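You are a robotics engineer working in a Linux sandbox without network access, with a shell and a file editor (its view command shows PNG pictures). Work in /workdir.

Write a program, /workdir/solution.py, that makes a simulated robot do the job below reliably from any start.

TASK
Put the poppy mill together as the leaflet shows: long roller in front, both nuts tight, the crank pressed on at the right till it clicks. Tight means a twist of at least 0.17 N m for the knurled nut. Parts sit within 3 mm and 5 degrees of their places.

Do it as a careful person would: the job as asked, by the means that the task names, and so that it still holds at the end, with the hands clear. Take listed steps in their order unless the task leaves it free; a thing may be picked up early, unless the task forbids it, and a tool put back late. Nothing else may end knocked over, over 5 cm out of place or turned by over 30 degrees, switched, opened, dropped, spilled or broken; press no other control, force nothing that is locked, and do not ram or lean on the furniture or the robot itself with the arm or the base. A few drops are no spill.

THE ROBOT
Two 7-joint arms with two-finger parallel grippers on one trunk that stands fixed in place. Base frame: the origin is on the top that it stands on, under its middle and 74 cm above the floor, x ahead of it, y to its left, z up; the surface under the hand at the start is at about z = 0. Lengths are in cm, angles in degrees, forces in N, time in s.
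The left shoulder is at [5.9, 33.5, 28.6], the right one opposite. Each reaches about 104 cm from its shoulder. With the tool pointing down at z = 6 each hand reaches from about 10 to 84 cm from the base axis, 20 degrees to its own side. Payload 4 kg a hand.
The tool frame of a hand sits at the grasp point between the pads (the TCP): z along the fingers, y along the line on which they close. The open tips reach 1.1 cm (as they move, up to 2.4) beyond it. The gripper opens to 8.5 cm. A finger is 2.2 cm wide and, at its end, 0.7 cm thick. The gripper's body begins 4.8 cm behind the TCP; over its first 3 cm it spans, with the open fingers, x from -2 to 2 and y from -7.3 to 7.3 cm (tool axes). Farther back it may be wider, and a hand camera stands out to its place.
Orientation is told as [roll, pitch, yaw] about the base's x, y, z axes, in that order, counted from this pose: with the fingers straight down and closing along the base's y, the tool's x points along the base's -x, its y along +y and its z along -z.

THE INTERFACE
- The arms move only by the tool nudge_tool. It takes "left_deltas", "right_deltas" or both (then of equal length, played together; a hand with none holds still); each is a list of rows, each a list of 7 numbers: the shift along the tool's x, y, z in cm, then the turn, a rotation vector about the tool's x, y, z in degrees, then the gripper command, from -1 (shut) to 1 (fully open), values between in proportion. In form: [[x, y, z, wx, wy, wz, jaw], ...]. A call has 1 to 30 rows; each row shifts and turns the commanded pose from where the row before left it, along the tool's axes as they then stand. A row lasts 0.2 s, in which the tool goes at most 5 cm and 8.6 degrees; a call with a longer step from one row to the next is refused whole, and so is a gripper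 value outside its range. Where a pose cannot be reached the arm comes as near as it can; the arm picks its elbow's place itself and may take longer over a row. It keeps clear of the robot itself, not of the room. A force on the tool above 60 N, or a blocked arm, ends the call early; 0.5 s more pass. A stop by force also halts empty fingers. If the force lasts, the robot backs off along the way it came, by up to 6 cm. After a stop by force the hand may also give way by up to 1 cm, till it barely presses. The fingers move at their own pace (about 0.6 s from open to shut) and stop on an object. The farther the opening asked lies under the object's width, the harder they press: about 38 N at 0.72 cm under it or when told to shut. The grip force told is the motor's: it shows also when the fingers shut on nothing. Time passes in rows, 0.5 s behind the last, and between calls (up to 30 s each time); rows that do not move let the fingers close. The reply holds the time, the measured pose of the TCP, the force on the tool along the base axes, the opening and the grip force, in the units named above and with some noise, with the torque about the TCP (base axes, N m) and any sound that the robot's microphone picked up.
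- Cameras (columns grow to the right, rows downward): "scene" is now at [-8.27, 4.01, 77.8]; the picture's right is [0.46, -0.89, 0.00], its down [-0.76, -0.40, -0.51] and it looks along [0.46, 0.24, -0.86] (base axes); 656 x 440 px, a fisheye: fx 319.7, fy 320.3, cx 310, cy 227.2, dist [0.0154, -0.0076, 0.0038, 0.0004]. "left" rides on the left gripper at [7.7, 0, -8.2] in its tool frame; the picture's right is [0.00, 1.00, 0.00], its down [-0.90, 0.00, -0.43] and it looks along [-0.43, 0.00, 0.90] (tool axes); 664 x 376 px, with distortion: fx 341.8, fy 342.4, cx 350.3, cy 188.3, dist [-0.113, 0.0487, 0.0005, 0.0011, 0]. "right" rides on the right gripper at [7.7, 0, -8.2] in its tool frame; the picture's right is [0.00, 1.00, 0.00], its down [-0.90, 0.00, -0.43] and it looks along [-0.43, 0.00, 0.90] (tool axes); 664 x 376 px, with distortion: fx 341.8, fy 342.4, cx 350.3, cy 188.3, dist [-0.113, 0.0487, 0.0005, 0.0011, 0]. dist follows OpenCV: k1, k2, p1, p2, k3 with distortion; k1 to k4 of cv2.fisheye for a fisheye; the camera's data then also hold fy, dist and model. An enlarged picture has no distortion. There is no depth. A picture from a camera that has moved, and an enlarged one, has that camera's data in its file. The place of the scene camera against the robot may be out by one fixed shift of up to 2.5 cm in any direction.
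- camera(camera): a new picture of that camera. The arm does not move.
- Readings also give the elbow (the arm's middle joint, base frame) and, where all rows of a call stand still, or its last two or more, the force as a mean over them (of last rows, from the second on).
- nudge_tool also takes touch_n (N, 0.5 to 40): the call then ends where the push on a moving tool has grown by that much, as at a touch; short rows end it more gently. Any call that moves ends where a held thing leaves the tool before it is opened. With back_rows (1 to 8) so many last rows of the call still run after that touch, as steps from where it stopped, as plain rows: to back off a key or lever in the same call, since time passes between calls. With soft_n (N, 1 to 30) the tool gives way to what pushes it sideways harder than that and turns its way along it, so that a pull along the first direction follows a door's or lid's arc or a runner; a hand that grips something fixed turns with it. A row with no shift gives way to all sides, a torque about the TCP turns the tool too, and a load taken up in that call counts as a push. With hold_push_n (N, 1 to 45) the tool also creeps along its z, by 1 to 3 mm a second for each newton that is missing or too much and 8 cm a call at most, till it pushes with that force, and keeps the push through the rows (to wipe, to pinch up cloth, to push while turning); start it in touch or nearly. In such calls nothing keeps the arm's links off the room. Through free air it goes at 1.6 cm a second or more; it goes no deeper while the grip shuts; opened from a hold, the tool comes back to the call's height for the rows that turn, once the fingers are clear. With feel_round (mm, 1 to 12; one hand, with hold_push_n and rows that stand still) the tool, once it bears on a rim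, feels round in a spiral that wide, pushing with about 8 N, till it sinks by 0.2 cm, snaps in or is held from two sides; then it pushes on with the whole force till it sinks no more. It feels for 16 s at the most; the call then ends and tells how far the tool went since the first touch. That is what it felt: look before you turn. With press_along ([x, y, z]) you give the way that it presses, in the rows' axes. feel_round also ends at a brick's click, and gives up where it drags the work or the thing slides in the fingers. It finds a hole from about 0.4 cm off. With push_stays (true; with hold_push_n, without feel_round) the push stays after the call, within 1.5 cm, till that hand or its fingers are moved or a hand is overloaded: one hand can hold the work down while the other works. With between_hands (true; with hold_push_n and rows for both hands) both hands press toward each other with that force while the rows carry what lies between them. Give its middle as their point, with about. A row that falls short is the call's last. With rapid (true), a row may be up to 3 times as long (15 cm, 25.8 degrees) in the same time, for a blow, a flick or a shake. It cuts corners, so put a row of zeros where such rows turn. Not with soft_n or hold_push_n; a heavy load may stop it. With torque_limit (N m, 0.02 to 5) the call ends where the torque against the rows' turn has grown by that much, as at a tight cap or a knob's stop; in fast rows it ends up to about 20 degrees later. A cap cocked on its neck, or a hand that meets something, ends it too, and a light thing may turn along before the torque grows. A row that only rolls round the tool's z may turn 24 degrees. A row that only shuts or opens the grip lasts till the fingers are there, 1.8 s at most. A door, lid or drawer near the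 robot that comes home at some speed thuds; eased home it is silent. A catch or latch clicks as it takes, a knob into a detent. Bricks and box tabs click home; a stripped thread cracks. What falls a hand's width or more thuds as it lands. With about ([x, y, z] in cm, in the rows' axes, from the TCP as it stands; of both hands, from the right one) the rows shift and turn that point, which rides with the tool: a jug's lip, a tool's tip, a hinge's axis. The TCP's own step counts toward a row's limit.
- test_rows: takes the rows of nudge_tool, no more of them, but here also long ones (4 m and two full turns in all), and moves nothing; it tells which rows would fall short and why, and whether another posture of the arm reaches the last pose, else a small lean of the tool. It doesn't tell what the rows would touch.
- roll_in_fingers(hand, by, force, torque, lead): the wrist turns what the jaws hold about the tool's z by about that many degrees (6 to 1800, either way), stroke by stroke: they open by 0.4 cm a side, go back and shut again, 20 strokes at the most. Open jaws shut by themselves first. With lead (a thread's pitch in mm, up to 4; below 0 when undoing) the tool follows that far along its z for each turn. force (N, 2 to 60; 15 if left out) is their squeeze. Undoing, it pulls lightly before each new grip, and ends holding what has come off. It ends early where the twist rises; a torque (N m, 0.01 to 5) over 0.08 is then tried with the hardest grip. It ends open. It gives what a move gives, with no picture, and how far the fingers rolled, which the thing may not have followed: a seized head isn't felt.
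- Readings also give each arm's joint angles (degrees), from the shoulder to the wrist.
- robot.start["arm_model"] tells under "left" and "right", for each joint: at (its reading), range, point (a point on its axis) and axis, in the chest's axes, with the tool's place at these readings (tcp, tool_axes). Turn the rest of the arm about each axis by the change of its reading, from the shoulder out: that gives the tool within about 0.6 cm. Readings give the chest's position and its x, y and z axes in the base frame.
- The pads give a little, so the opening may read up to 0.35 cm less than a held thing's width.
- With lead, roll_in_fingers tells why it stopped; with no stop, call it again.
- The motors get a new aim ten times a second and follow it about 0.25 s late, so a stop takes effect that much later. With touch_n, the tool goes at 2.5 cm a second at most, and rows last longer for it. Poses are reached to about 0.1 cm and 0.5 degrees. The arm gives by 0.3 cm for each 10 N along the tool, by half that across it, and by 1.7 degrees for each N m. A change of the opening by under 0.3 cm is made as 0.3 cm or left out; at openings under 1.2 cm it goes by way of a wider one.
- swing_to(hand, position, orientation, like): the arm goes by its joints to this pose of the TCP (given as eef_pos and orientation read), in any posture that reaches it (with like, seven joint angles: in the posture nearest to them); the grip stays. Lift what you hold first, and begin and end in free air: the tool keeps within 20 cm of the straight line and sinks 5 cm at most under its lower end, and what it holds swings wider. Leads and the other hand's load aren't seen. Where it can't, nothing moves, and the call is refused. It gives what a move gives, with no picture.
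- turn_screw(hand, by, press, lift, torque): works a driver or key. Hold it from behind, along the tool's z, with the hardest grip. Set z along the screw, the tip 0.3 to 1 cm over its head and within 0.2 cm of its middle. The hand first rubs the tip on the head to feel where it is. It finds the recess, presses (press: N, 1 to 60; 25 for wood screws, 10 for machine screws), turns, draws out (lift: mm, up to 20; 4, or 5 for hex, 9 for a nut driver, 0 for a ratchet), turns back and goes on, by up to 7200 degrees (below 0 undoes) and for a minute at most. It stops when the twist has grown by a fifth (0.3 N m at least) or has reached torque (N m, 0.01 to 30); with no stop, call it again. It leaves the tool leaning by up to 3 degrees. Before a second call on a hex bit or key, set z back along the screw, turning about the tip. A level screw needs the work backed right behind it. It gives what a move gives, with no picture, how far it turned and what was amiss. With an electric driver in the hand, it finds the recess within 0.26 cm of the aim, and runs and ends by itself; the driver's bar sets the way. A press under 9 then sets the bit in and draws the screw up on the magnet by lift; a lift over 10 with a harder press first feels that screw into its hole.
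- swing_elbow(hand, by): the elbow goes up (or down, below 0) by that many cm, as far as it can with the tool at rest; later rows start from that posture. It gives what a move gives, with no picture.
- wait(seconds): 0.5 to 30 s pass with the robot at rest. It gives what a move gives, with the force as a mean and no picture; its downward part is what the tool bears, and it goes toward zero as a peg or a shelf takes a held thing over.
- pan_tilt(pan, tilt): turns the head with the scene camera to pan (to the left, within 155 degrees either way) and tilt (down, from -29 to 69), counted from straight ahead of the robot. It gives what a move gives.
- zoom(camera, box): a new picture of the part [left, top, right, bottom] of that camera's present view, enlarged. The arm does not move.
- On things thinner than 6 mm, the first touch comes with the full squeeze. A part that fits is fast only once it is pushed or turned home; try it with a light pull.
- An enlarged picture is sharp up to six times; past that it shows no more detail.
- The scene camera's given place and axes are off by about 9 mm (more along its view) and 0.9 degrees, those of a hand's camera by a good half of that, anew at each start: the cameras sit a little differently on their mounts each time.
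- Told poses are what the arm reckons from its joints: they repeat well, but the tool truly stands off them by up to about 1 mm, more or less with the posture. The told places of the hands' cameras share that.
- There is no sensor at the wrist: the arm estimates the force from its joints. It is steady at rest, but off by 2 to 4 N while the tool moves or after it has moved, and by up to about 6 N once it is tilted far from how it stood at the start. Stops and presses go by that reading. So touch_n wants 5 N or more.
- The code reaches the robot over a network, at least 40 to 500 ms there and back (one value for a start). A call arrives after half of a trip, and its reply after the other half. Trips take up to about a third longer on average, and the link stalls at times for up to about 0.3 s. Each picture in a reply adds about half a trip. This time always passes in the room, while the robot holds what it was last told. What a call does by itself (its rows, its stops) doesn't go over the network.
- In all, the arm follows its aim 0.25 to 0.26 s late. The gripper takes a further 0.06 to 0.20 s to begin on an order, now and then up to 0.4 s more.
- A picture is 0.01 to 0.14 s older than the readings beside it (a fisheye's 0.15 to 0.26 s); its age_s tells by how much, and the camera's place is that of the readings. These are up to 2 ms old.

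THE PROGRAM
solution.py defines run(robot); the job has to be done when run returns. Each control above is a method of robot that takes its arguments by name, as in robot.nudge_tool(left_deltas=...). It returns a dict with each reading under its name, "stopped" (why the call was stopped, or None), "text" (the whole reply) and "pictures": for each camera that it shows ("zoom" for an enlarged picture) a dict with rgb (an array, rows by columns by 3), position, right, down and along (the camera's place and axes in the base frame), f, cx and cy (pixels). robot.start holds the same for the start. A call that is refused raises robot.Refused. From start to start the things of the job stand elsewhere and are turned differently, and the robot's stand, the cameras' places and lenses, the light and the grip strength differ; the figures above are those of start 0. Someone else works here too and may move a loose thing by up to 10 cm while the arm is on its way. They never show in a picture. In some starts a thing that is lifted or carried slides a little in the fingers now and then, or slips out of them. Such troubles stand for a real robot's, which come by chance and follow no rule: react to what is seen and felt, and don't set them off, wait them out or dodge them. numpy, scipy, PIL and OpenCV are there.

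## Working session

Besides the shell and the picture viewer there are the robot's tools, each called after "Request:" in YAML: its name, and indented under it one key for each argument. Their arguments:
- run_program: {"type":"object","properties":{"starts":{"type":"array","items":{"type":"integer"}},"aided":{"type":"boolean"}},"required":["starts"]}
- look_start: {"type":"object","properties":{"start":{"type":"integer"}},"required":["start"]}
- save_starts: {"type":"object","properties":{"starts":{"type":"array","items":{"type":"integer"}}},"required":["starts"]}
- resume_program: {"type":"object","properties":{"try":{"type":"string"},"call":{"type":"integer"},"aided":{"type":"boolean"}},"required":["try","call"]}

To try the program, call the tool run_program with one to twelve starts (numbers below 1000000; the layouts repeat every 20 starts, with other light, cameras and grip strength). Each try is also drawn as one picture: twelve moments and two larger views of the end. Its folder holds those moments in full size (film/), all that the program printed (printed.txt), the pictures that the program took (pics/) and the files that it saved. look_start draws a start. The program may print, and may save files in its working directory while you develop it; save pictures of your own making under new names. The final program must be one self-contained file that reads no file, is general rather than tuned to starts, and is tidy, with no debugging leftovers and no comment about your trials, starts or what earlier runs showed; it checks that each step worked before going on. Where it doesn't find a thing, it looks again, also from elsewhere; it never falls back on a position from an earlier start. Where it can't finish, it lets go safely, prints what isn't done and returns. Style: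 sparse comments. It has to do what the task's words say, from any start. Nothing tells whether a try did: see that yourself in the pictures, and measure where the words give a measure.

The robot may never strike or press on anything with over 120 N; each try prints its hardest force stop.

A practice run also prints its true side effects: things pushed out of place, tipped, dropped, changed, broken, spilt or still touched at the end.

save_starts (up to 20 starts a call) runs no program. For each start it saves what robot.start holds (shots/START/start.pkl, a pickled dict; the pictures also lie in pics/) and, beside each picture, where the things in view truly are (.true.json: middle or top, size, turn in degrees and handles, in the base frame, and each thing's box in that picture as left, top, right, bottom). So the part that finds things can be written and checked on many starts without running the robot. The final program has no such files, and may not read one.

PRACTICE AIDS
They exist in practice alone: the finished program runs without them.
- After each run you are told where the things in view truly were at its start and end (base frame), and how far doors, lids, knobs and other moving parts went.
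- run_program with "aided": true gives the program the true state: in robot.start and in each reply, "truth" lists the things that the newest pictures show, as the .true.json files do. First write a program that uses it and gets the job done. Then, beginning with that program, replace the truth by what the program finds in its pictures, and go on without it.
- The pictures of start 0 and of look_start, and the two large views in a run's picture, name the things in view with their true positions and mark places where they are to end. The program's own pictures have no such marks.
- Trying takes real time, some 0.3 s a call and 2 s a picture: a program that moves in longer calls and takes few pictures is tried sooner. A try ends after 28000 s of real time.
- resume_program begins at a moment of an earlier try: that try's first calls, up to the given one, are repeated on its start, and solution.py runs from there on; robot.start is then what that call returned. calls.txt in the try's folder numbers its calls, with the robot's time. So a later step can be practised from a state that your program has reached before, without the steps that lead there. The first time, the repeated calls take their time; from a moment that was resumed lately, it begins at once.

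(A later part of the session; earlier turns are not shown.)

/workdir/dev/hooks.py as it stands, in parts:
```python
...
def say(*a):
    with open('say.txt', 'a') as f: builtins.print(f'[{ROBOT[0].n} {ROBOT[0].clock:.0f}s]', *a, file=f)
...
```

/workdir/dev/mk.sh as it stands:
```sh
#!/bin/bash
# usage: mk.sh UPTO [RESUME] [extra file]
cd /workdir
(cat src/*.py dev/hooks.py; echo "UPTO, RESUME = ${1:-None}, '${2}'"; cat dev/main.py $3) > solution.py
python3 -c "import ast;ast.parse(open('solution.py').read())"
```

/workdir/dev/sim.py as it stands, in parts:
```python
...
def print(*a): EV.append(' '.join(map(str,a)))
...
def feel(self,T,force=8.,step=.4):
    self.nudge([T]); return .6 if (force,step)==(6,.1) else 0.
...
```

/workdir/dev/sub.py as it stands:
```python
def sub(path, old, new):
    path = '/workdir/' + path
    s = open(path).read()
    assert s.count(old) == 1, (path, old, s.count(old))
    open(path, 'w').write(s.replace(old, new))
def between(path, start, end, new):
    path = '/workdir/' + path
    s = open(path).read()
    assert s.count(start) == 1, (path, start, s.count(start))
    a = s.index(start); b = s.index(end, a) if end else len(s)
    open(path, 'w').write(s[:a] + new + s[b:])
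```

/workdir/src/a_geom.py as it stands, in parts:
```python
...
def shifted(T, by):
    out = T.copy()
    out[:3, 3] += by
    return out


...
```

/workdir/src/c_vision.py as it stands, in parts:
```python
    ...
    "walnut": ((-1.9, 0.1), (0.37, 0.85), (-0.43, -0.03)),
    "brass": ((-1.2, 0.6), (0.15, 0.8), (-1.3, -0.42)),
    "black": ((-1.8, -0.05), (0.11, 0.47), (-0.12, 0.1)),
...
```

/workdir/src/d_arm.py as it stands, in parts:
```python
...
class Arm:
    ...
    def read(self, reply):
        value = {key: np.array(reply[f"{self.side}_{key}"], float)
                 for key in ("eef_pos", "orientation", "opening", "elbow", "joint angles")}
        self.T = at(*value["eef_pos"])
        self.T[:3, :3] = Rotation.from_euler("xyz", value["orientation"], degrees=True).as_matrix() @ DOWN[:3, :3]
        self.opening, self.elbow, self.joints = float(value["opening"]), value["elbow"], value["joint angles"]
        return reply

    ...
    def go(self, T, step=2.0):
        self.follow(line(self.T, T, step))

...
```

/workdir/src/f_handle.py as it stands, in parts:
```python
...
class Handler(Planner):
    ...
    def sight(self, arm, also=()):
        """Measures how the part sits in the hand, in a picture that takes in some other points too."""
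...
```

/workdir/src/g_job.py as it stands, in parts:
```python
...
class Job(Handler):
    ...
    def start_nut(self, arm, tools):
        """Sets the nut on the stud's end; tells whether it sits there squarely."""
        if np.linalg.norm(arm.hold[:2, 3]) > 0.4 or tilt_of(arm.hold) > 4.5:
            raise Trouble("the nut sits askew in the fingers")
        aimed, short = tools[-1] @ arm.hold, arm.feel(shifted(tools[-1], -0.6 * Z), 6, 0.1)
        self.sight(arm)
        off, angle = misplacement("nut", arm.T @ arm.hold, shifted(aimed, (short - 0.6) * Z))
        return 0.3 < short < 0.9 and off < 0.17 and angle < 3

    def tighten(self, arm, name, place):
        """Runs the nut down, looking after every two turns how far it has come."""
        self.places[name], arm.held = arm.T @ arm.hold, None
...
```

```bash
cd /workdir; cat src/f_handle.py src/h_run.py; cat dev/main.py dev/hooks.py
```

```text
# ---------------------------------------------------------------- taking and placing

BACK = 8.0
HELD, HELD_SQUARELY = (0.3, 0.06, 0.3, 1, 5, 1), (0.3, 0.003, 0.3, 0.03, 5, 0.03)
Way = collections.namedtuple("Way", "cost poses")
Plan = collections.namedtuple("Plan", "name cost arm grip width opening poses way")


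def strain(arm, T):
    """How awkward tool poses are, and the hand's roll in them. Poses like those that failed count as more so."""
    _, wrist, roll, play = arm.posture(T)
    cost = tilt_of(T) / 20 + 8 / np.maximum(play, 1) + np.linalg.norm(wrist - arm.shoulder, axis=-1) / 60
    cost += np.maximum(-arm.posture(at(z=10) @ T)[3], 0) / 10
    doubt = sum(np.exp(-np.sum((T - F) ** 2 * [1.4, 1.4, 1.4, 0.01], (-2, -1))) for F in arm.failed)
    return np.where((play > 1) & (tilt_of(T) < 92) & (doubt < 2.5), cost + 2 * doubt, np.inf), roll


def clears_table(tools, widths):
    clear = np.zeros(tools.shape[:-2], bool)
    for width in set(widths):
        rows = tools[..., widths == width, 2, :]
        clear[..., widths == width] = np.min(rows[..., :3] @ hand_shape(round(width, 1)).corners.T, -1) + rows[..., 3] > 0.1
    return clear


def grasp_strain(arm, T, grips):
    """How awkward each grip is on a part with this pose, and the hand's roll in it."""
    tools, (cost, roll) = T @ grips.poses, np.full((2, len(grips.poses)), np.inf)
    k = (tilt_of(tools) < 70) & clears_table(tools, grips.widths)
    cost[k], roll[k] = strain(arm, tools[k])
    cost[k] = np.maximum(cost[k], strain(arm, tools[k] @ at(z=-BACK))[0]) + grips.costs[k]
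    return cost, roll


def squeeze_cost(gap):
    return np.inf if gap < 0.1 else 4 * max(0, 0.7 - gap)


def through(poses):
    return poses[:1] + [T for A, B in zip(poses, poses[1:]) for T in line(A, B)]


def lowered(place, height, short_by=(0,)):
    return [Way(2.5 * gap, [shifted(place, height * Z), shifted(place, gap * Z)]) for gap in short_by]


class Planner(Bench):
    def pick_cost(self, arm, T, width, room, own):
        """What it costs to close in on a grip, and how wide to open for it."""
        lifted = shifted(T, 3 * Z)
        if min(room.arm_gap(arm, T), room.arm_gap(arm, T @ at(z=-BACK))) < 1 or room.hand_gap(lifted, width) < 0.1:
            return np.inf, 0
        best = (np.inf, 0)
        for extra in (2.2, 1.5, 0.9):
            opening = min(width + extra, 8.5)
            cost = (2.2 - extra) / 2
            for back in (0, 1.5, 3, 5, BACK):
                if cost < best[0]:
                    P = T @ at(z=-back)
                    near = 2 * box_gap(apply(inv(P), own), hand_boxes(opening))
                    cost = max(cost, squeeze_cost(min(room.hand_gap(P, opening), near + 0.05)))
            best = min(best, (cost, opening))
        return best

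    def place_cost(self, arm, tools, width, room):
        if min(room.arm_gap(arm, T) for T in tools) < 1 or arm.posture(at(z=10) @ tools[0])[3] < -10:
            return np.inf
        leaving = [(tools[-1] @ at(z=-back), min(width + 0.6, 8.5)) for back in (0, 1.5, 3, 5)]
        gap = FAR
        for T, opening in leaving + [(T, width) for T in through(tools)]:
            if gap >= 0.1:
                gap = min(gap, room.hand_gap(T, opening))
        return squeeze_cost(gap) / 2

    def choose(self, name, ways, upright=False, ignore=(), here=None):
        """The best arm, grip and way for a part. A way is a list of the part's poses that ends at its place."""
        kind, room = PARTS[name], self.room(None, name, *ignore)
        clutter = Room(self.things(name, "body", *self.fitted, *ignore), self.walls)
        ways = [way for way in ways if min(clutter.gap(apply(T, kind.shape.cloud[::2])) for T in through(way.poses)) > 0.4]
        if not ways:
            return None
        holder = next((arm for arm in self.arms if arm.held == name), None)
        grips, widths = (inv(holder.hold)[None], np.array([holder.opening])) if holder else kind.grips[:2]
        here = holder.T @ holder.hold if holder else self.places[name] if here is None else here
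        options = []
        for arm in [holder] if holder else self.arms:
            start, roll = (np.zeros(1), arm.posture(arm.T[None])[2]) if holder else grasp_strain(arm, here, kind.grips)
            usable = np.flatnonzero(np.isfinite(start))
            for w, way in enumerate(ways):
                first, last = ((way.poses[k] @ kind.alike)[:, None] @ grips[usable] for k in (0, -1))
                s, u = np.nonzero((tilt_of(last) < (4 if upright else 92)) & clears_table(last, widths[usable]))
                (finish, end_roll), g = strain(arm, last[s, u]), usable[u]
                total = np.maximum(finish, strain(arm, first[s, u])[0]) + np.abs(end_roll - roll[g]) / 200 + start[g] + way.cost
                options += [(total[k], self.arms.index(arm), w, s[k], g[k]) for k in np.argsort(total)[:1000] if total[k] < np.inf]
        own, picks, puts, best, least = apply(here, kind.shape.cloud), {}, {}, None, np.inf
        for cost, a, w, s, g in sorted(options):
            if cost >= least - 0.2 or len(puts) > 1500:
                break
            arm, grip, width = self.arms[a], grips[g], widths[g]
            if (a, g) not in picks:
                picks[a, g] = (0, width) if holder else self.pick_cost(arm, here @ grip, width, room, own)
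            if cost + picks[a, g][0] >= least:
                continue
            poses = [T @ kind.alike[s] for T in ways[w].poses]
            key = (a, w, (np.round(poses[-1] @ grip, 2) + 0.0).tobytes())
            if key not in puts:
                puts[key] = self.place_cost(arm, [T @ grip for T in poses], width, room)
            if cost + picks[a, g][0] + puts[key] < least:
                least = cost + picks[a, g][0] + puts[key]
                best = Plan(name, least, arm, grip, width, picks[a, g][1], poses, ways[w])
        return best

    def free_spots(self, name, near, shun):
        """Bare places on the table, within easy reach and away from the work and from all that is tall."""
        points = np.vstack([apply(T, shape.cloud) for shape, T in self.things(name)])
        low, tall = points[points[:, 2] < 27], points[points[:, 2] > 9]
        taken = np.vstack([low, apply(self.places["body"], [(-15, 0, 0), (-20, 0, 0), (-7, -13, 0), (4, -13, 0)]), *shun])
        clear = np.minimum(cKDTree(taken[:, :2]).query(GRID[:, :2])[0], self.inside(GRID) - 2) - PARTS[name].shape.radius
        reach = np.min([np.abs(np.linalg.norm(GRID[:, :2] - arm.shoulder[:2], axis=1) - 43) for arm in self.arms], axis=0)
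        cost = np.maximum(8 - clear, 0) + np.maximum(22 - cKDTree(tall[:, :2]).query(GRID[:, :2])[0], 0) / 3 + reach / 3
        cost += (np.linalg.norm(GRID - near, axis=1) + np.linalg.norm(GRID - self.places["body"][:3, 3], axis=1)) / 20
        cost += np.where(clear > 2, 3 * ~self.seen, np.inf)
        spots = []
        while len(spots) < 4 and np.isfinite(cost.min()):
            spots.append(GRID[np.argmin(cost)])
            cost[np.linalg.norm(GRID - spots[-1], axis=1) < 12] = np.inf
        return spots

    def resting_ways(self, name, near, shun=()):
        """Ways to lay a part on the free spots, other than it has lain before: a list for each lie."""
        spots, groups = self.free_spots(name, near, shun), []
        for lie in PARTS[name].on_table:
            yaws = range(0, 360 // PARTS[name].turns, 30) if abs(lie[2, 2]) > 0.99 else range(0, 360, 30)
            rests = [(rank, at(*spot) @ rot_z(yaw) @ lie) for rank, spot in enumerate(spots) for yaw in yaws]
            groups.append([Way(0.4 * rank, [shifted(T, 3 * Z), T]) for rank, T in rests
                           if all(max(apart(T, P)) > 5 for P in self.lain[name])])
        return groups

    def plan_aside(self, name, near, shun=()):
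        return next(filter(None, (self.choose(name, ways) for ways in self.resting_ways(name, near, shun))), None)

    def effort_left(self, name, groups, ways, upright):
        """For each way of laying a part down, what it then takes to bring it home, counting further changes of grip."""
        kind, rests, left = PARTS[name], sum(groups, []), []
        for k, group in enumerate(groups):
            for way in group:
                onward = k < kind.usual and self.choose(name, ways, upright, here=way.poses[-1])
                left.append(onward.cost if onward else 6 if kind.is_tipped(way.poses[-1]) else np.inf)
        holds = np.full((len(rests), 2, kind.grips.family.max() + 1), np.inf)
        for (k, way), (a, arm) in itertools.product(enumerate(rests), enumerate(self.arms)):
            np.minimum.at(holds[k, a], kind.grips.family, grasp_strain(arm, way.poses[-1], kind.grips)[0] + way.cost)
        for _ in range(3):
            left = np.minimum(left, 4 + np.min(holds + np.min(holds.T + left, axis=2).T, axis=(1, 2)))
        return [Way(way.cost + 2.5 * effort, way.poses) for way, effort in zip(rests, left) if effort < np.inf]

    def plan_regrasp(self, name, ways, upright):
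        """A plan that lays a part down where it can be taken in a better way."""
        groups = self.resting_ways(name, middle_of(name, self.places[name]))
        if not any(self.choose(name, group) for group in groups):
            return None
        rests = self.effort_left(name, groups, ways, upright)
        while plan := self.choose(name, rests):
            there, better = plan.way.poses[-1], [way for way in rests if way.cost < plan.way.cost - 9]
            if PARTS[name].is_tipped(there) or self.choose(name, ways, upright, here=there) or self.choose(name, better, here=there):
                return plan
            rests = [way for way in rests if way is not plan.way]
        return None

    def plan_clearing(self, name, ways, upright):
        """A plan that puts aside the loose part that keeps this one from being taken or placed, if any does."""
        loose = [n for n in self.places if n not in FIXTURES + self.fitted + [name]]
        plan = self.choose(name, ways, upright, loose) if loose else None
        if plan is None:
            return None
        poses = through(plan.poses)
        tools = [T @ plan.grip for T in poses + [self.places[name]]]

        def gap(other):
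            room = Room([(PARTS[other].shape, self.places[other])], [])
            return min([room.hand_gap(T, plan.opening) for T in tools] + [room.arm_gap(plan.arm, T) for T in tools]
                       + [room.gap(apply(T, PARTS[name].shape.cloud[::2])) for T in poses])

        shun = [apply(T, [(0, y, -z) for y in (-5, 5) for z in (0, 8, 16)]) for T in tools]
        blockers = [other for other in sorted(loose, key=gap) if gap(other) < 1]
        return next(filter(None, (self.plan_aside(n, middle_of(n, self.places[n]), shun) for n in blockers)), None)


class Handler(Planner):
    def lifts(self, name):
        """The shifts that bring a part clear of where it lies."""
        body = self.places["body"]
        x, y, z = apply(inv(body), self.places[name][:3, 3])
        if name == "scuttle" and -14 < x < 1 and abs(y) < 2 and z < FLOOR + 1:
            return [0.6 * Z, 0.6 * Z - (x + 15) * body[:3, 0]]
        if name == "crank" and np.hypot(x + SLOT_X, z - AXLE_Z) < 1 and -AXLE_END < y < 0:
            return [-3 * body[:3, 1]]
        return [3 * Z]

    def take(self, plan, lift=True):
        """Picks a part up; tells whether it lay as the plan had it."""
        name, arm, expected = plan.name, plan.arm, self.places[plan.name]
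        arm.asked = plan.opening
        if not self.reach(arm, expected @ plan.grip @ at(z=-BACK)):
            return False
        self.inspect(arm, name)
        distance, angle = apart(expected, self.places[name])
        if distance > 0.6 or angle > 8:
            return False
        T = self.places[name] @ plan.grip
        lifted = [shifted(T, by) for by in self.lifts(name) if lift]
        if not arm.can_follow(through([arm.T, T] + lifted)):
            arm.failed.append(T)
            return False
        arm.way_out = [T @ at(z=-BACK)]
        arm.go(T @ at(z=-4.5))
        if arm.feel(T, 10) > 0.25:
            self.lose(name)
            raise Trouble(f"the fingers met something on their way to the {name}")
        arm.set_jaws(SHUT)
        if not max(-0.45, 0.05 - plan.width) < arm.opening - plan.width < 0.35:
            arm.set_jaws(plan.opening)
            self.lose(name)
            raise Trouble(f"the fingers didn't close on the {name}")
        arm.held, arm.hold, arm.way_out = name, inv(plan.grip), lifted[::-1]
        self.lose(name)
        self.handled.add(name)
        self.back_out(arm)
        return True

    def sight(self, arm, also=()):
        """Measures how the part sits in the hand, in a picture that takes in some other points too."""
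        name, shape = arm.held, PARTS[arm.held].shape
        view = arm.picture(np.vstack([around(name, arm.T @ arm.hold, 1), *also]))
        hiders, best, pads = self.hiders(arm, name), (0.0, None), at(z=tip_reach(arm.opening) - 0.5)
        for slide, swing, at_first in itertools.product((0, 0.6), (0, 12, -12, 25, -25), (HELD, HELD_SQUARELY)):
            hold = Guess(pads @ pose((0, 0, slide), (0, swing, 0)) @ inv(pads) @ arm.hold, at_first)
            adjust([(view, shape, hold, True, hiders)], [hold], FINE[:2])
            hold.spread = np.array(HELD)
            adjust([(view, shape, hold, True, hiders)], [hold], FINE[2:])
            score = match(view, shape, arm.T @ hold.T, hiders).score
            if score > best[0] + 0.03:
                best = (score, hold.T)
            if best[0] > 0.75:
                break
        if best[0] < 0.35:
            raise Trouble(f"the {name} doesn't sit in the fingers as it was taken")
        arm.hold = best[1]
        return view

    def locate(self, arm, view, anchor):
        """Where this hand's camera sees a thing whose place is already known well."""
        guess = Guess(self.places[anchor], KNOWN)
        adjust([(view, PARTS[anchor].shape, guess, False, self.hiders(arm, anchor))], [guess], FINE[1:])
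        return guess.T

    def let_go(self, arm):
        room, width = self.room(arm), arm.opening
        roomy = (extra for extra in (2, 1.2)
                 if min(room.hand_gap(arm.T @ at(z=-back), min(width + extra, 8.5)) for back in (0, 2, 4)) > 0.25)
        self.places[arm.held], arm.held = arm.T @ arm.hold, None
        arm.set_jaws(min(width + next(roomy, 0.7), 8.5))
        self.withdraw(arm)

    def withdraw(self, arm):
        room, T, arm.way_out = self.room(arm), arm.T, []
        for back in np.arange(1, 17):
            further = arm.T @ at(z=-back)
            if arm.posture(further)[3] < 0 or back > 3 and room.whole_gap(arm, further) < 0.1:
                break
            T = further
            if back >= 6 and room.whole_gap(arm, T) > 2.3:
                break
        arm.go(T, 1.2)

    def back_out(self, arm):
        while arm.way_out:
            arm.go(arm.way_out.pop(), 0.8)

    def check(self, arm, name, anchor, poses):
        """Measures a part that should have one of these poses; tells its pose against the anchor."""
        shape, hiders = PARTS[name].shape, self.hiders(arm, name)
        view = arm.picture(np.vstack([around(name, T, 3) for T in poses]))
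        base, found = self.locate(arm, view, anchor), []
        for T in poses:
            guess = Guess(T, (0.3, 0.3, 0.3, 3, 3, 3))
            adjust([(view, shape, guess, False, hiders)], [guess], FINE)
            found.append((match(view, shape, guess.T, hiders).score, inv(base) @ guess.T))
        score, T = max(found, key=lambda f: f[0])
        if score < 0.35:
            self.lose(name, poses[len(poses) // 2])
            raise Trouble(f"the {name} isn't to be seen where it was put")
        self.places[name] = self.places[anchor] @ T
        return T

    def lay_down(self, plan):
        name, arm = plan.name, plan.arm
        self.move(arm, plan.poses[0] @ inv(arm.hold))
        self.sight(arm)
        above, down = (T @ inv(arm.hold) for T in plan.poses)
        arm.go(above)
        arm.way_out = [above]
        arm.feel(shifted(down, -0.2 * Z), 6)
        self.let_go(arm)
        self.trusted.add(name)
        self.lain[name].append(plan.way.poses[-1])
        if PARTS[name].is_tipped(plan.way.poses[-1]):
            self.lose(name)
        else:
            self.inspect(arm, name)

    def make_way(self, name, ways, upright):
        """Moves what keeps a part from going its way, or lays the part itself down anew."""
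        plan = (self.plan_clearing(name, ways, upright) or self.plan_regrasp(name, ways, upright)
                or self.plan_clearing(name, sum(self.resting_ways(name, middle_of(name, self.places[name])), []), False))
        if plan is None:
            self.lose(name)
            raise Trouble(f"neither hand can get hold of the {name}")
        if self.take(plan):
            self.lay_down(plan)

    def free_hands(self):
        """Backs both hands out and puts down what they hold."""
        for arm in self.arms:
            if arm.slipped:
                self.lose(arm.held, arm.T @ arm.hold, *self.leads[arm.held])
                arm.held, arm.slipped = None, False
                arm.set_jaws(SHUT)
                self.withdraw(arm)
            self.back_out(arm)
            if arm.held:
                plan = self.plan_aside(arm.held, arm.T[:3, 3] * [1, 1, 0])
                if plan is None:
                    raise Trouble(f"there is nowhere to put the {arm.held} down")
                self.lay_down(plan)


def run(robot):
    job = Job(robot)
    try:
        job.persist("survey", job.survey, 3)
        for step in STEPS:
            job.fit(step)
    except Exception as error:
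        print(f"Stopped: {error!r}")
    job.finish()
    left = [step.title for step in STEPS[len(job.fitted):]]
    print(f"Not fitted: {', '.join(left)}." if left else "The poppy mill is put together.")


def _wrap(cls, name, before=None, after=None):
    f = getattr(cls, name)
    def g(self, *a, **k):
        t0 = time.process_time()
        if before: before(self, *a, **k)
        r = f(self, *a, **k)
        if after: after(self, r, time.process_time() - t0, *a, **k)
        return r
    setattr(cls, name, g)
def _plan(self, p, dt, name, *a, **k):
    if 'here' in k: return
    name = p.name if p else name
    if p is None: say('choose', name, 'NONE', k, f'{dt:.1f}s'); return
    A, B = self.places[name] @ p.grip if name in self.places else p.arm.T, p.poses[-1] @ p.grip
    say('choose', name, p.arm.side, 'w', p.width, 'open', p.opening, 'pick', A[:3, 3], f'tilt {tilt_of(A):.0f} roll {p.arm.posture(A)[2]:.0f} play {p.arm.posture(A)[3]:.0f}',
        'put', B[:3, 3], f'tilt {tilt_of(B):.0f} roll {p.arm.posture(B)[2]:.0f} play {p.arm.posture(B)[3]:.0f}', f'{dt:.1f}s')
_wrap(Planner, 'choose', after=_plan)
_wrap(Arm, 'feel', after=lambda s, r, dt, T, *a, **k: say('  feel short', round(r, 2), 'err', six(inv(T) @ s.T), 'F', ROBOT[0].last[s.side + '_ft_force']))
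_wrap(Arm, 'set_jaws', after=lambda s, r, dt, o: say('  jaws', o, s.opening, 'F', ROBOT[0].last[s.side + '_ft_force']))
_wrap(Handler, 'sight', before=lambda s, arm, *a: setattr(s, '_h', arm.hold), after=lambda s, r, dt, arm, *a: say('  sight hold', (arm.hold - s._h)[:3, 3], turn_of(arm.hold @ inv(s._h))))
_wrap(Handler, 'locate', after=lambda s, r, dt, arm, view, anchor: (match(view, PARTS[anchor].shape, r, s.hiders(arm, anchor)), say('  anchor', six(inv(s.places[anchor]) @ r))))
_wrap(Handler, 'check', after=lambda s, r, dt, arm, name, *a: say('CHECK', name, six(r)))
_wrap(Handler, 'make_way', before=lambda s, name, *a: say('MAKE WAY', name))
_wrap(Job, 'attempt', before=lambda s, step: snapshot(s))
_wrap(Job, 'slide_in', after=lambda s, r, dt, arm, t: r or print('caught', arm.held))
_wrap(Arm, 'straighten', before=lambda s: setattr(s, '_e', s.joints), after=lambda s, r, dt: s._e is s.joints or say('  straighten', s.side, s._e, s.joints))
_wrap(Bench, 'find_again', before=lambda s: say('FIND AGAIN'))
_wrap(Arm, 'roll', after=lambda s, r, dt, by, tq: say('  roll', round(by), tq, r, ROBOT[0].last.get('fingers rolled'), 'z', s.T[2, 3]))
_wrap(Arm, 'press', before=lambda s, *a: setattr(s, '_t', s.T), after=lambda s, r, dt, way, f: print('PRESS', r, LOG[-2][2]['hold_push_n'], np.round(LOG[-2][2]['press_along'], 1), 'went', round(way @ (s.T - s._t)[:3, 3], 2)))
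_wrap(Bench, 'inspect', before=lambda s, arm, n: setattr(s, '_p', s.places[n]), after=lambda s, r, dt, arm, n: say('  inspect', n, six(s.places[n]), 'moved', np.round(apart(s._p, s.places[n]), 2)))
_wrap(Bench, 'travel', after=lambda s, r, dt, arm, goal: say('  travel', arm.side, r, goal[:3, 3], 'err', six(inv(goal) @ arm.T), 'elbow off', round(float(np.linalg.norm(arm.elbow - arm.posture(arm.T)[0]))), [round(v) for v in ROBOT[0].last.get(arm.side + '_joint angles', [])[:3]], f'{dt:.1f}s'))
def snapshot(job):
    arms = [{k: v for k, v in a.__dict__.items() if k != 'robot'} for a in job.arms]
    flat = lambda c: dict(T=c.fix.T, table=c.table)
    for a in arms: a['camera'] = flat(a['camera'])
    d = {k: v for k, v in job.__dict__.items() if k not in ('robot', 'arms', 'head', 'trunk') and k[0] != '_'}
    pickle.dump((d, arms, flat(job.head)), open(f'state{ROBOT[0].n}.pkl', 'wb'))
def restore(robot, path):
    d, arms, head = pickle.load(open(path, 'rb'))
    start0 = pickle.load(open(os.path.dirname(path) + '/start.pkl', 'rb'))
    now, robot.start = robot.start, start0
    job = Job(robot); job.__dict__.update(d); pickle.dump(start0, open('start.pkl', 'wb'))
    job.head.fix.T, job.head.table = head['T'], head['table']
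    for a, s in zip(job.arms, arms):
        c = s.pop('camera'); a.__dict__.update(s); a.camera.fix.T, a.camera.table = c['T'], c['table']
    return job
_run = run
def run(robot):
    ROBOT[0] = robot = Counting(robot, int(RESUME.split('state')[-1][:-4]) if RESUME else 0)
    try:
        if RESUME:
            job = JOB[0] = restore(robot, '/workdir/runs/' + RESUME)
            try:
                for step in STEPS[len(job.fitted):UPTO]: job.fit(step)
                print('END')
            except Trouble as e: print('TROUBLE', e)
            job.finish()
        else:
            pickle.dump(dict(robot.start), open('start.pkl', 'wb'))
            del STEPS[len(STEPS) if UPTO is None else UPTO:]
            _run(robot)
        snapshot(JOB[0])
    finally: finish_logs()
_wrap(Job, '__init__', before=lambda s, r: JOB.__setitem__(0, s))
_wrap(Job, 'fit', before=lambda s, step: say('==== STEP', step.title))
_wrap(Handler, 'lay_down', before=lambda s, p: print('LAY', p.name, p.poses[-1][:2, 3].round(), [k for k, L in enumerate(PARTS[p.name].on_table) if np.allclose(L[2], p.way.poses[-1][2])]))
_wrap(Arm, 'raise_elbow', before=lambda s: setattr(s, '_e', s.joints), after=lambda s, r, dt: r and say('  raise elbow', s.side, s._e, s.joints))
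_mis = misplacement
def misplacement(name, T, place):
    r = _mis(name, T, place)
    if name == 'nut': say('  NUT SET', (inv(place) @ T)[:3, 3], np.round(r, 2))
    return r


# ================= development hooks
import pickle, time, os
np.set_printoptions(precision=2, suppress=True, linewidth=200)
class Counting:
    def __init__(s, robot, n=0): s._r, s.n, s.start, s.Refused, s.clock = robot, n, robot.start, robot.Refused, 0; s.last=None
    def __getattr__(s, k):
        f = getattr(s._r, k)
        def call(**kw):
            s.n += 1
            r = f(**kw)
            s.clock = r.get('clock', s.clock); s.last = r
            if 'truth' in r: s.truth = r['truth']
            if k == 'test_rows' and any('fall short' in q for q in r): LOG.append((s.n, k, {}, r['text']))
            if k not in ('zoom', 'camera', 'test_rows'):
                LOG.append((s.n, k, {a: b for a, b in kw.items() if 'deltas' not in a}, r['text']))
                st = r.get('stopped') or ''
                if st and 'as much as was asked' not in st and 'torque asked' not in st or r.get('heard'): say('   >', k, st[:110], r.get('heard'))
            return r
        return call
LOG, VIEWS, ROBOT = [], [], [None]
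import builtins
def say(*a):
    with open('say.txt', 'a') as f: builtins.print(f'[{ROBOT[0].n} {ROBOT[0].clock:.0f}s]', *a, file=f)
def print(*a):
    say('PRINT', *a); builtins.print(f'[{ROBOT[0].n}]', *a, flush=True)
def six(T): return np.r_[T[:3, 3], turn_of(T)]
def overlay(view, objs, hiders=()):
    im = np.ascontiguousarray(view.rgb[:, :, ::-1]).copy()
    for k, (sh, T) in enumerate(objs):
        P, _ = view.edge_spots(sh, T, list(hiders), sh.radius / 40)
        for u in view.project(apply(T, P)): im[int(round(u[1])), int(round(u[0]))] = (255, 255, 0)
    return im if view.tool is None else np.ascontiguousarray(im[::-1, ::-1])
_match = match
def match(view, shape, T, others):
    r = _match(view, shape, T, others)
    name = ([n for n, k in KINDS.items() if k.shape is shape] + ['stub'])[0]
    import inspect as _i
    who = _i.stack()[1].function
    if who not in ('find', 'settle', 'find_again'):
        if name == 'crank' and who == 'check' and r[0] < 0.4: return r
        say('  match', who, name, np.round(r[:2], 2))
        if view.tool is not None:
            cv2.imwrite(f'o{ROBOT[0].n:03d}_{name.replace(" ", "_")}.jpg', overlay(view, [(shape, T)], others))
    return r
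_find = find
def find(view, kind, lies, area, others, spread=ON_TABLE):
    r = _find(view, kind, lies, area, others, spread)
    name = [n for n, k in KINDS.items() if k is kind][0]
    say('  find', view.camera.name, name, round(r[0], 2), None if r[1] is None else six(r[1]))
    if r[1] is not None and view.tool is not None: cv2.imwrite(f'o{ROBOT[0].n:03d}_find_{name.replace(" ", "_")}.jpg', overlay(view, [(kind.shape, r[1])], others))
    return r
_picture = Arm.picture
def picture(self, points=None):
    v = _picture(self, points)
    VIEWS.append(dict(n=ROBOT[0].n, rgb=cv2.imencode('.png', v.rgb)[1], f=v.f, centre=v.centre, told=v.told, tool=v.tool, fix=self.camera.fix.T.copy(), side=self.side, opening=self.opening, table=v.table, held=self.held, hold=self.hold, places=dict(JOB[0].places)))
    return v
Arm.picture = picture
JOB = [None]
_head = Bench.head_view
def head_view(self):
    v = _head(self)
    VIEWS.append(dict(n=ROBOT[0].n, rgb=cv2.imencode('.png', v.rgb)[1], f=v.f, centre=v.centre, told=v.told, tool=None, fix=self.head.fix.T.copy(), side='scene', table=v.table, places=dict(self.places), arms=[(a.T, a.elbow, a.opening) for a in self.arms]))
    return v
Bench.head_view = head_view
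_look_round = Bench.look_round
def look_round(self, point, *skip):
    self._looks = _look_round(self, point, *skip); say('  looks', len(self._looks), 'at', point)
    return self._looks
Bench.look_round = look_round
_cand = Bench.candidates
def candidates(self, looks, name, point, fallen):
    t0 = time.process_time(); r = _cand(self, looks, name, point, fallen); top = sorted(r, key=lambda f: -f[0])
    shown = []
    for f in top:
        if len(shown) < 3 and all(max(apart(f[3], g[3])) > 8 for g in shown): shown.append(f); say('  cand', name, fallen, np.round(f[:3], 2), six(f[3]), f'{time.process_time() - t0:.1f}s')
    if top: cv2.imwrite(f'o{ROBOT[0].n:03d}_seek{int(fallen)}.jpg', np.hstack([overlay(v, [(PARTS[name].shape, top[0][3])], h) for v, h in looks]))
    return r
Bench.candidates = candidates
def finish_logs():
    with open('log.txt', 'w') as f:
        for n, k, kw, t in LOG: f.write(f'--- {n} {k} {kw}\n{t}\n')
    import resource; say('MEM', resource.getrusage(resource.RUSAGE_SELF).ru_maxrss >> 10, 'CPU', round(time.process_time()))
    pickle.dump(VIEWS, open('views.pkl', 'wb'))
import traceback
_persist = Job.persist
def persist(self, *a):
    try: return _persist(self, *a)
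    except Trouble: raise
    except Exception: print(traceback.format_exc()); raise
Job.persist = persist
```

```bash
cd /workdir; ls runs | tail -20; for d in runs/03[2-9]*; do if [ -f $d/say.txt ]; then grep -B6 "NUT SET" $d/say.txt | grep -E "feel short|NUT SET" | paste - - | awk -v d=$d '{print d, $0}' ; fi; done | awk '{ if ($6 >= 0.70) print }' | cut -c1-230 | head -30
```

```text
036_start316
036_start317
036_start318
036_start319
036_start407
037_start314
038_start400
038_start401
038_start402
038_start403
038_start404
038_start405
038_start406
039_start408
039_start409
039_start410
039_start411
039_start412
039_start413
039_start414
runs/032_start214 [179 297s]   feel short 0.76 err [ 0.12 -0.07 -0.75  0.33 -0.06 -0.25] F [1.0, -0.2, 1.0]	[180 297s]   NUT SET [-0.03  0.01 -0.17] [0.18 0.21]
runs/033_start303 [261 571s]   feel short 0.78 err [ 0.19  0.06 -0.77 -0.28  0.16  0.04] F [-0.2, -0.6, 0.0]	[262 571s]   NUT SET [ 0.04 -0.02 -0.02] [0.05 3.33]
runs/033_start306 [251 581s]   feel short 0.73 err [-0.02  0.   -0.73 -0.02 -0.17 -0.08] F [-0.7, 0.1, -0.9]	[252 581s]   NUT SET [-0.02 -0.06  0.01] [0.07 0.52]
runs/038_start400 [178 285s]   feel short 0.73 err [-0.04 -0.02 -0.74 -0.14 -0.17 -0.06] F [1.6, -0.3, -2.2]	[179 285s]   NUT SET [0.04 0.05 0.05] [0.08 0.76]
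runs/038_start403 [196 275s]   NUT SET [ 0.01  0.02 -0.02] [0.03 0.21]	[239 511s]   NUT SET [ 0.04  0.   -0.09] [0.1  0.04]
runs/038_start404 [174 277s]   NUT SET [ 0.03 -0.05 -0.02] [0.05 0.25]	[209 512s]   feel short 0.6 err [ 0.04  0.   -0.6   0.02 -0.05  0.02] F [1.3, -2.2, 2.4]
runs/038_start404 [210 512s]   NUT SET [0.04 0.   0.01] [0.04 0.36]	
runs/039_start408 [272 726s]   feel short 0.73 err [-0.08 -0.02 -0.73  0.46 -0.07  0.  ] F [1.4, 2.3, -3.5]	[273 726s]   NUT SET [ 0.02 -0.01 -0.15] [0.15 0.82]
runs/039_start410 [204 353s]   NUT SET [-0.04 -0.02 -0.03] [0.06 0.23]	[243 593s]   NUT SET [-0.06 -0.01 -0.03] [0.07 0.25]
runs/039_start412 [168 271s]   feel short 0.74 err [-0.01 -0.01 -0.74 -0.1   0.14  0.12] F [-1.2, -1.6, 0.6]	[169 271s]   NUT SET [ 0.02 -0.    0.01] [0.02 5.73]
runs/039_start412 [236 529s]   NUT SET [ 0.01 -0.03  0.02] [0.04 0.19]	
runs/039_start413 [178 281s]   feel short 0.78 err [ 0.02  0.07 -0.78  0.34  0.08 -0.08] F [-0.3, -0.3, 0.7]	[179 281s]   NUT SET [-0.03  0.    0.03] [0.04 0.21]
runs/039_start413 [241 444s]   NUT SET [-0.05 -0.01 -0.03] [0.06 0.15]	[460 1014s]   NUT SET [ 0.02  0.03 -0.03] [0.05 0.19]
runs/039_start414 [215 414s]   NUT SET [ 0.   -0.01 -0.02] [0.02 0.36]	[253 665s]   feel short 0.76 err [-0.06 -0.07 -0.75 -0.05  0.2  -0.14] F [-0.8, 0.3, 2.2]
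runs/039_start414 [254 665s]   NUT SET [ 0.02 -0.02  0.06] [0.07 0.18]	
```

```bash
cd /workdir; sed -n '/STEP left nut/,/STEP right nut/p' runs/039_start413/say.txt | cut -c1-200 | head -50; grep -A12 -- "--- 178 " runs/039_start413/log.txt | cut -c1-400 | head -60
```

```text
[160 256s] ==== STEP left nut
[160 256s] choose nut 1 left w 2.45 open 4.65 pick [38.79 24.26  2.79] tilt 0 roll 192 play 11 put [39.81  5.69 16.74] tilt 0 roll 186 play 45 0.9s
[162 261s]   travel right True [ 32.86 -59.87  41.05] err [ 0.11  0.03 -0.04  0.   -0.3   0.05] elbow off 0 [-38, 9, 10] 0.0s
[164 265s]   travel left True [38.79 24.26 10.79] err [-0.11  0.14  0.06  0.1  -0.2   0.01] elbow off 10 [-13, 28, -38] 0.0s
[165 265s]   match inspect nut [0.69 1.  ]
[165 265s]   inspect nut 1 [38.8  24.31 -0.01 -0.02  0.    1.92] moved [0.05 1.49]
[168 269s]   feel short -0.1 err [ 0.1  -0.03  0.1  -0.18  0.19  0.22] F [-0.2, 0.0, 0.5]
[169 271s]   jaws 0.0 2.43 F [-0.2, 0.1, 0.4]
[174 277s]   travel left True [39.81  5.69 17.94] err [ 0.01 -0.11 -0.08  0.1  -0.1  -0.18] elbow off 12 [9, 32, -45] 0.1s
[175 277s]   match sight nut [0.85 0.66]
[175 277s]   sight hold [-0.09  0.   -0.03] [0.24 0.08 0.02]
[175 277s]   match <lambda> body [0.8  0.16]
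[175 277s]   anchor [ 0.02  0.05 -0.   -0.01  0.   -0.02]
[178 281s]   feel short 0.78 err [ 0.02  0.07 -0.78  0.34  0.08 -0.08] F [-0.3, -0.3, 0.7]
[179 281s]   match sight nut [0.8  0.67]
[179 281s]   sight hold [ 0.    0.   -0.01] [-0.17  0.13  0.01]
[179 281s]   NUT SET [-0.03  0.    0.03] [0.04 0.21]
[180 304s]    > roll_in_fingers the grip shut on nothing None
[180 304s]   roll 240 0.27 False 210.0 z 16.57
[181 304s]   match <lambda> body [0.87 0.28]
[181 304s]   anchor [-0.01  0.06 -0.06 -0.02  0.   -0.07]
[181 304s]   match check nut [0.   0.25]
[181 304s] PRINT left nut: the nut 1 isn't to be seen where it was put
[182 306s] FIND AGAIN
[184 310s]   travel left True [32.86 59.87 41.05] err [-0.02 -0.01 -0.04 -0.1   0.2  -0.25] elbow off 1 [-48, 9, -4] 0.0s
[191 310s]   find scene nut 0.4 [  58.8   -53.02    1.26   16.42 -118.86 -118.86]
[193 315s]   travel right True [ 60.8  -56.03  18.39] err [-0.04 -0.1   0.28 -0.4  -0.2  -0.3 ] elbow off 0 [-22, 45, 3] 0.0s
[198 322s]   travel right True [ 59.68 -48.01  18.39] err [ 0.06  0.09 -0.04  0.   -0.1   0.1 ] elbow off 8 [-30, 42, -28] 0.1s
[202 330s]   travel right True [ 54.36 -53.41  18.39] err [-0.05 -0.1  -0.04 -0.1  -0.    0.3 ] elbow off 7 [-5, 37, 31] 0.1s
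[203 330s]   looks 3 at [ 58.58 -52.25   1.26]
[203 330s]   cand nut 1 False [0. 0. 0.] [ 39.8    5.75  14.16  -0.11  -0.19 -14.82] 3.2s
[203 330s]   cand nut 1 False [-73.45   0.25   0.94] [ 57.42 -51.39   1.18  72.19  64.54  64.54] 3.2s
[203 330s]   cand nut 1 False [-80.82   0.25   0.96] [ 57.06 -49.28   1.22  67.05  72.65  72.65] 3.2s
[205 338s]   travel right True [40.96  1.53 32.18] err [-0.06  0.2   0.05  0.1   0.3  -0.  ] elbow off 1 [49, 25, 7] 0.0s
[208 342s]   travel right True [42.87  8.87 32.18] err [ 0.   -0.05  0.02  0.4  -0.2  -0.4 ] elbow off 4 [40, 37, -18] 0.0s
[211 346s]   travel right True [35.56  6.86 32.18] err [-0.03 -0.17  0.04 -0.3  -0.3  -0.2 ] elbow off 11 [27, 33, -49] 0.0s
[212 346s]   looks 3 at [39.8   5.75 15.05]
[212 346s]   cand nut 1 False [-172.12    0.01    0.64] [22.43  4.22  0.01  0.   -0.    0.17] 1.3s
[212 346s]   cand nut 1 False [-210.72    0.01    0.55] [  22.11    2.1     1.62 -180.     -0.03   -0.  ] 1.3s
[212 346s]   cand nut 1 False [-270.84    0.01    1.  ] [24.01 -4.02 -0.01  0.   -0.   -0.73] 1.3s
[212 346s]   cand nut 1 True [239.26   0.61   0.97] [ 38.75   0.22  10.66  43.36  14.19 145.73] 32.8s
[212 346s]   cand nut 1 True [235.36   0.61   0.97] [ 38.75   0.22  10.66 -11.76  32.22 -32.26] 32.8s
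[212 346s]   cand nut 1 True [213.62   0.52   1.  ] [ 40.27   0.24  12.35 -93.54 -85.02  50.1 ] 32.8s
[214 377s]   travel right True [35.39  2.41 28.45] err [ 0.04 -0.    0.   -0.1   0.1   0.5 ] elbow off 10 [22, 28, -46] 0.0s
[217 381s]   travel right True [42.27  3.36 28.45] err [ 0.12 -0.07  0.02  0.2  -0.5   0.1 ] elbow off 5 [34, 31, -19] 0.0s
[220 385s]   travel right True [40.36 -3.98 28.45] err [ 0.16  0.04 -0.03  0.4  -0.2  -0.3 ] elbow off 1 [45, 20, 7] 0.0s
[221 385s]   looks 3 at [39.2   0.25 11.32]
[221 385s]   cand nut 1 False [-90.58   0.16   0.55] [ 52.26 -12.06   1.23  78.72  51.92  51.92] 1.0s
[221 385s]   cand nut 1 False [-119.44    0.05    0.57] [ 52.28 -12.13  -0.01   0.     0.     0.5 ] 1.0s
[221 385s]   cand nut 1 False [-125.1     0.09    0.61] [ 53.88 -11.27   1.26  79.03 -51.23 -51.23] 1.0s
--- 178 nudge_tool {'touch_n': 6}
clock: 281.1
left_eef_pos: [39.87, 5.62, 16.88]
left_orientation: [-0.1, 0.0, 135.2]
left_ft_force: [-0.3, -0.3, 0.7]
left_moment: [0.12, 0.14, 0.39]
left_opening: 2.43
left_finger_force: 41.5
left_joint angles: [9.6, 33.0, -44.2, 99.6, 26.7, 58.3, -18.8]
left_elbow: [28.41, 29.9, 64.09]
right_eef_pos: [32.92, -59.95, 41.05]
right_orientation: [0.2, -0.2, 96.3]
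right_ft_force: [0.4, 1.0, -1.4]
```

```bash
cd /workdir; python3 - <<'E'
import re,glob
rows=[]
for d in sorted(glob.glob('runs/03[2-9]*')):
    try: s=open(d+'/say.txt').read().split('\n'); log=open(d+'/log.txt').read()
    except: continue
    for i,l in enumerate(s):
        if 'NUT SET' in l:
            f=[x for x in s[max(0,i-8):i] if 'feel short' in x]
            if not f: continue
            f=f[-1]; n=int(f[1:].split()[0]); short=float(f.split('feel short')[1].split()[0])
            blk=log.split(f'--- {n} ')[1].split('\n--- ')[0]
            st=[x for x in blk.split('\n') if x.startswith('stopped') or 'Stopped' in x or 'stop' in x.lower()]
            nxt=[x for x in s[i+1:i+4] if 'roll ' in x][:1]
            rows.append((short,d[5:],f.split('F')[-1],l.split('NUT SET')[1],nxt[0].split('roll')[1] if nxt else '-', st[0][:140] if st else ''))
for r in sorted(rows): 
    if r[0]>=0.67 or r[0]<0.55: print(*r)
print(len(rows))
E
```

```text
0.67 032_start219  [-1.3, -1.9, -1.5]  [ 0.07  0.06 -0.03] [0.09 0.14]  240 0.27 False None z 16.81 stopped in row 17 (left hand): the force on the tool changed by as much as was asked; the commanded pose now lies on the row's line, as far 
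0.67 039_start411  [-2.3, 0.0, -0.7]  [ 0.02 -0.06  0.03] [0.07 0.6 ]  240 0.27 False 240.0 z 16.68 stopped in row 16 (left hand): the force on the tool changed by as much as was asked; the commanded pose now lies on the row's line, as far 
0.68 034_start307  [1.4, -0.1, 1.5]  [ 0.03  0.02 -0.02] [0.04 0.47]  240 0.27 False 240.0 z 16.76 stopped in row 15 (right hand): the force on the tool changed by as much as was asked; the commanded pose now lies on the row's line, as far
0.69 039_start411  [-2.8, 0.0, -4.0]  [ 0.09  0.04 -0.04] [0.1  0.26]  240 0.27 False None z 17.12 stopped in row 12 (left hand): the force on the tool changed by as much as was asked; the commanded pose now lies on the row's line, as far 
0.73 033_start306  [-0.7, 0.1, -0.9]  [-0.02 -0.06  0.01] [0.07 0.52]  240 0.27 False 240.0 z 16.91 stopped in row 13 (right hand): the force on the tool changed by as much as was asked; the commanded pose now lies on the row's line, as far
0.73 038_start400  [1.6, -0.3, -2.2]  [0.04 0.05 0.05] [0.08 0.76]  240 0.27 False None z 16.97 stopped in row 12 (left hand): the force on the tool changed by as much as was asked; the commanded pose now lies on the row's line, as far 
0.73 039_start408  [1.4, 2.3, -3.5]  [ 0.02 -0.01 -0.15] [0.15 0.82]  240 0.27 False None z 17.02 stopped in row 12 (right hand): the force on the tool changed by as much as was asked; the commanded pose now lies on the row's line, as far
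0.74 039_start412  [-1.2, -1.6, 0.6]  [ 0.02 -0.    0.01] [0.02 5.73] - stopped in row 11 (right hand): the force on the tool changed by as much as was asked; the commanded pose now lies on the row's line, as far
0.76 032_start214  [1.0, -0.2, 1.0]  [-0.03  0.01 -0.17] [0.18 0.21] - stopped in row 16 (right hand): the force on the tool changed by as much as was asked; the commanded pose now lies on the row's line, as far
0.76 039_start414  [-0.8, 0.3, 2.2]  [ 0.02 -0.02  0.06] [0.07 0.18]  240 0.27 False None z 16.95 stopped in row 12 (left hand): the force on the tool changed by as much as was asked; the commanded pose now lies on the row's line, as far 
0.78 033_start303  [-0.2, -0.6, 0.0]  [ 0.04 -0.02 -0.02] [0.05 3.33] - stopped in row 12 (right hand): the force on the tool changed by as much as was asked; the commanded pose now lies on the row's line, as far
0.78 039_start413  [-0.3, -0.3, 0.7]  [-0.03  0.    0.03] [0.04 0.21]  240 0.27 False 210.0 z 16.57 stopped in row 13 (left hand): the force on the tool changed by as much as was asked; the commanded pose now lies on the row's line, as far 
77
```

```bash
cd /workdir; cp -r src /tmp/src_bak_039; python3 - <<'E'
exec(open('dev/sub.py').read())
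sub('src/g_job.py', '''        aimed, short = tools[-1] @ arm.hold, arm.feel(shifted(tools[-1], -0.6 * Z), 6, 0.1)
        self.sight(arm)
''', '''        aimed, short = tools[-1] @ arm.hold, arm.feel(shifted(tools[-1], -0.6 * Z), 6, 0.1)
        for _ in range(2):
            if short > 0.7:
                arm.go(shifted(tools[-1], 0.6 * Z))
                short = arm.feel(shifted(tools[-1], -0.6 * Z), 6, 0.1)
        self.sight(arm)
''')
sub('src/c_vision.py', '"brass": ((-1.2, 0.6), (0.15, 0.8), (-1.3, -0.42)),', '"brass": ((-1.2, 0.6), (0.15, 0.88), (-1.6, -0.42)),')
E
dev/mk.sh None
```

```text
(no output)
```

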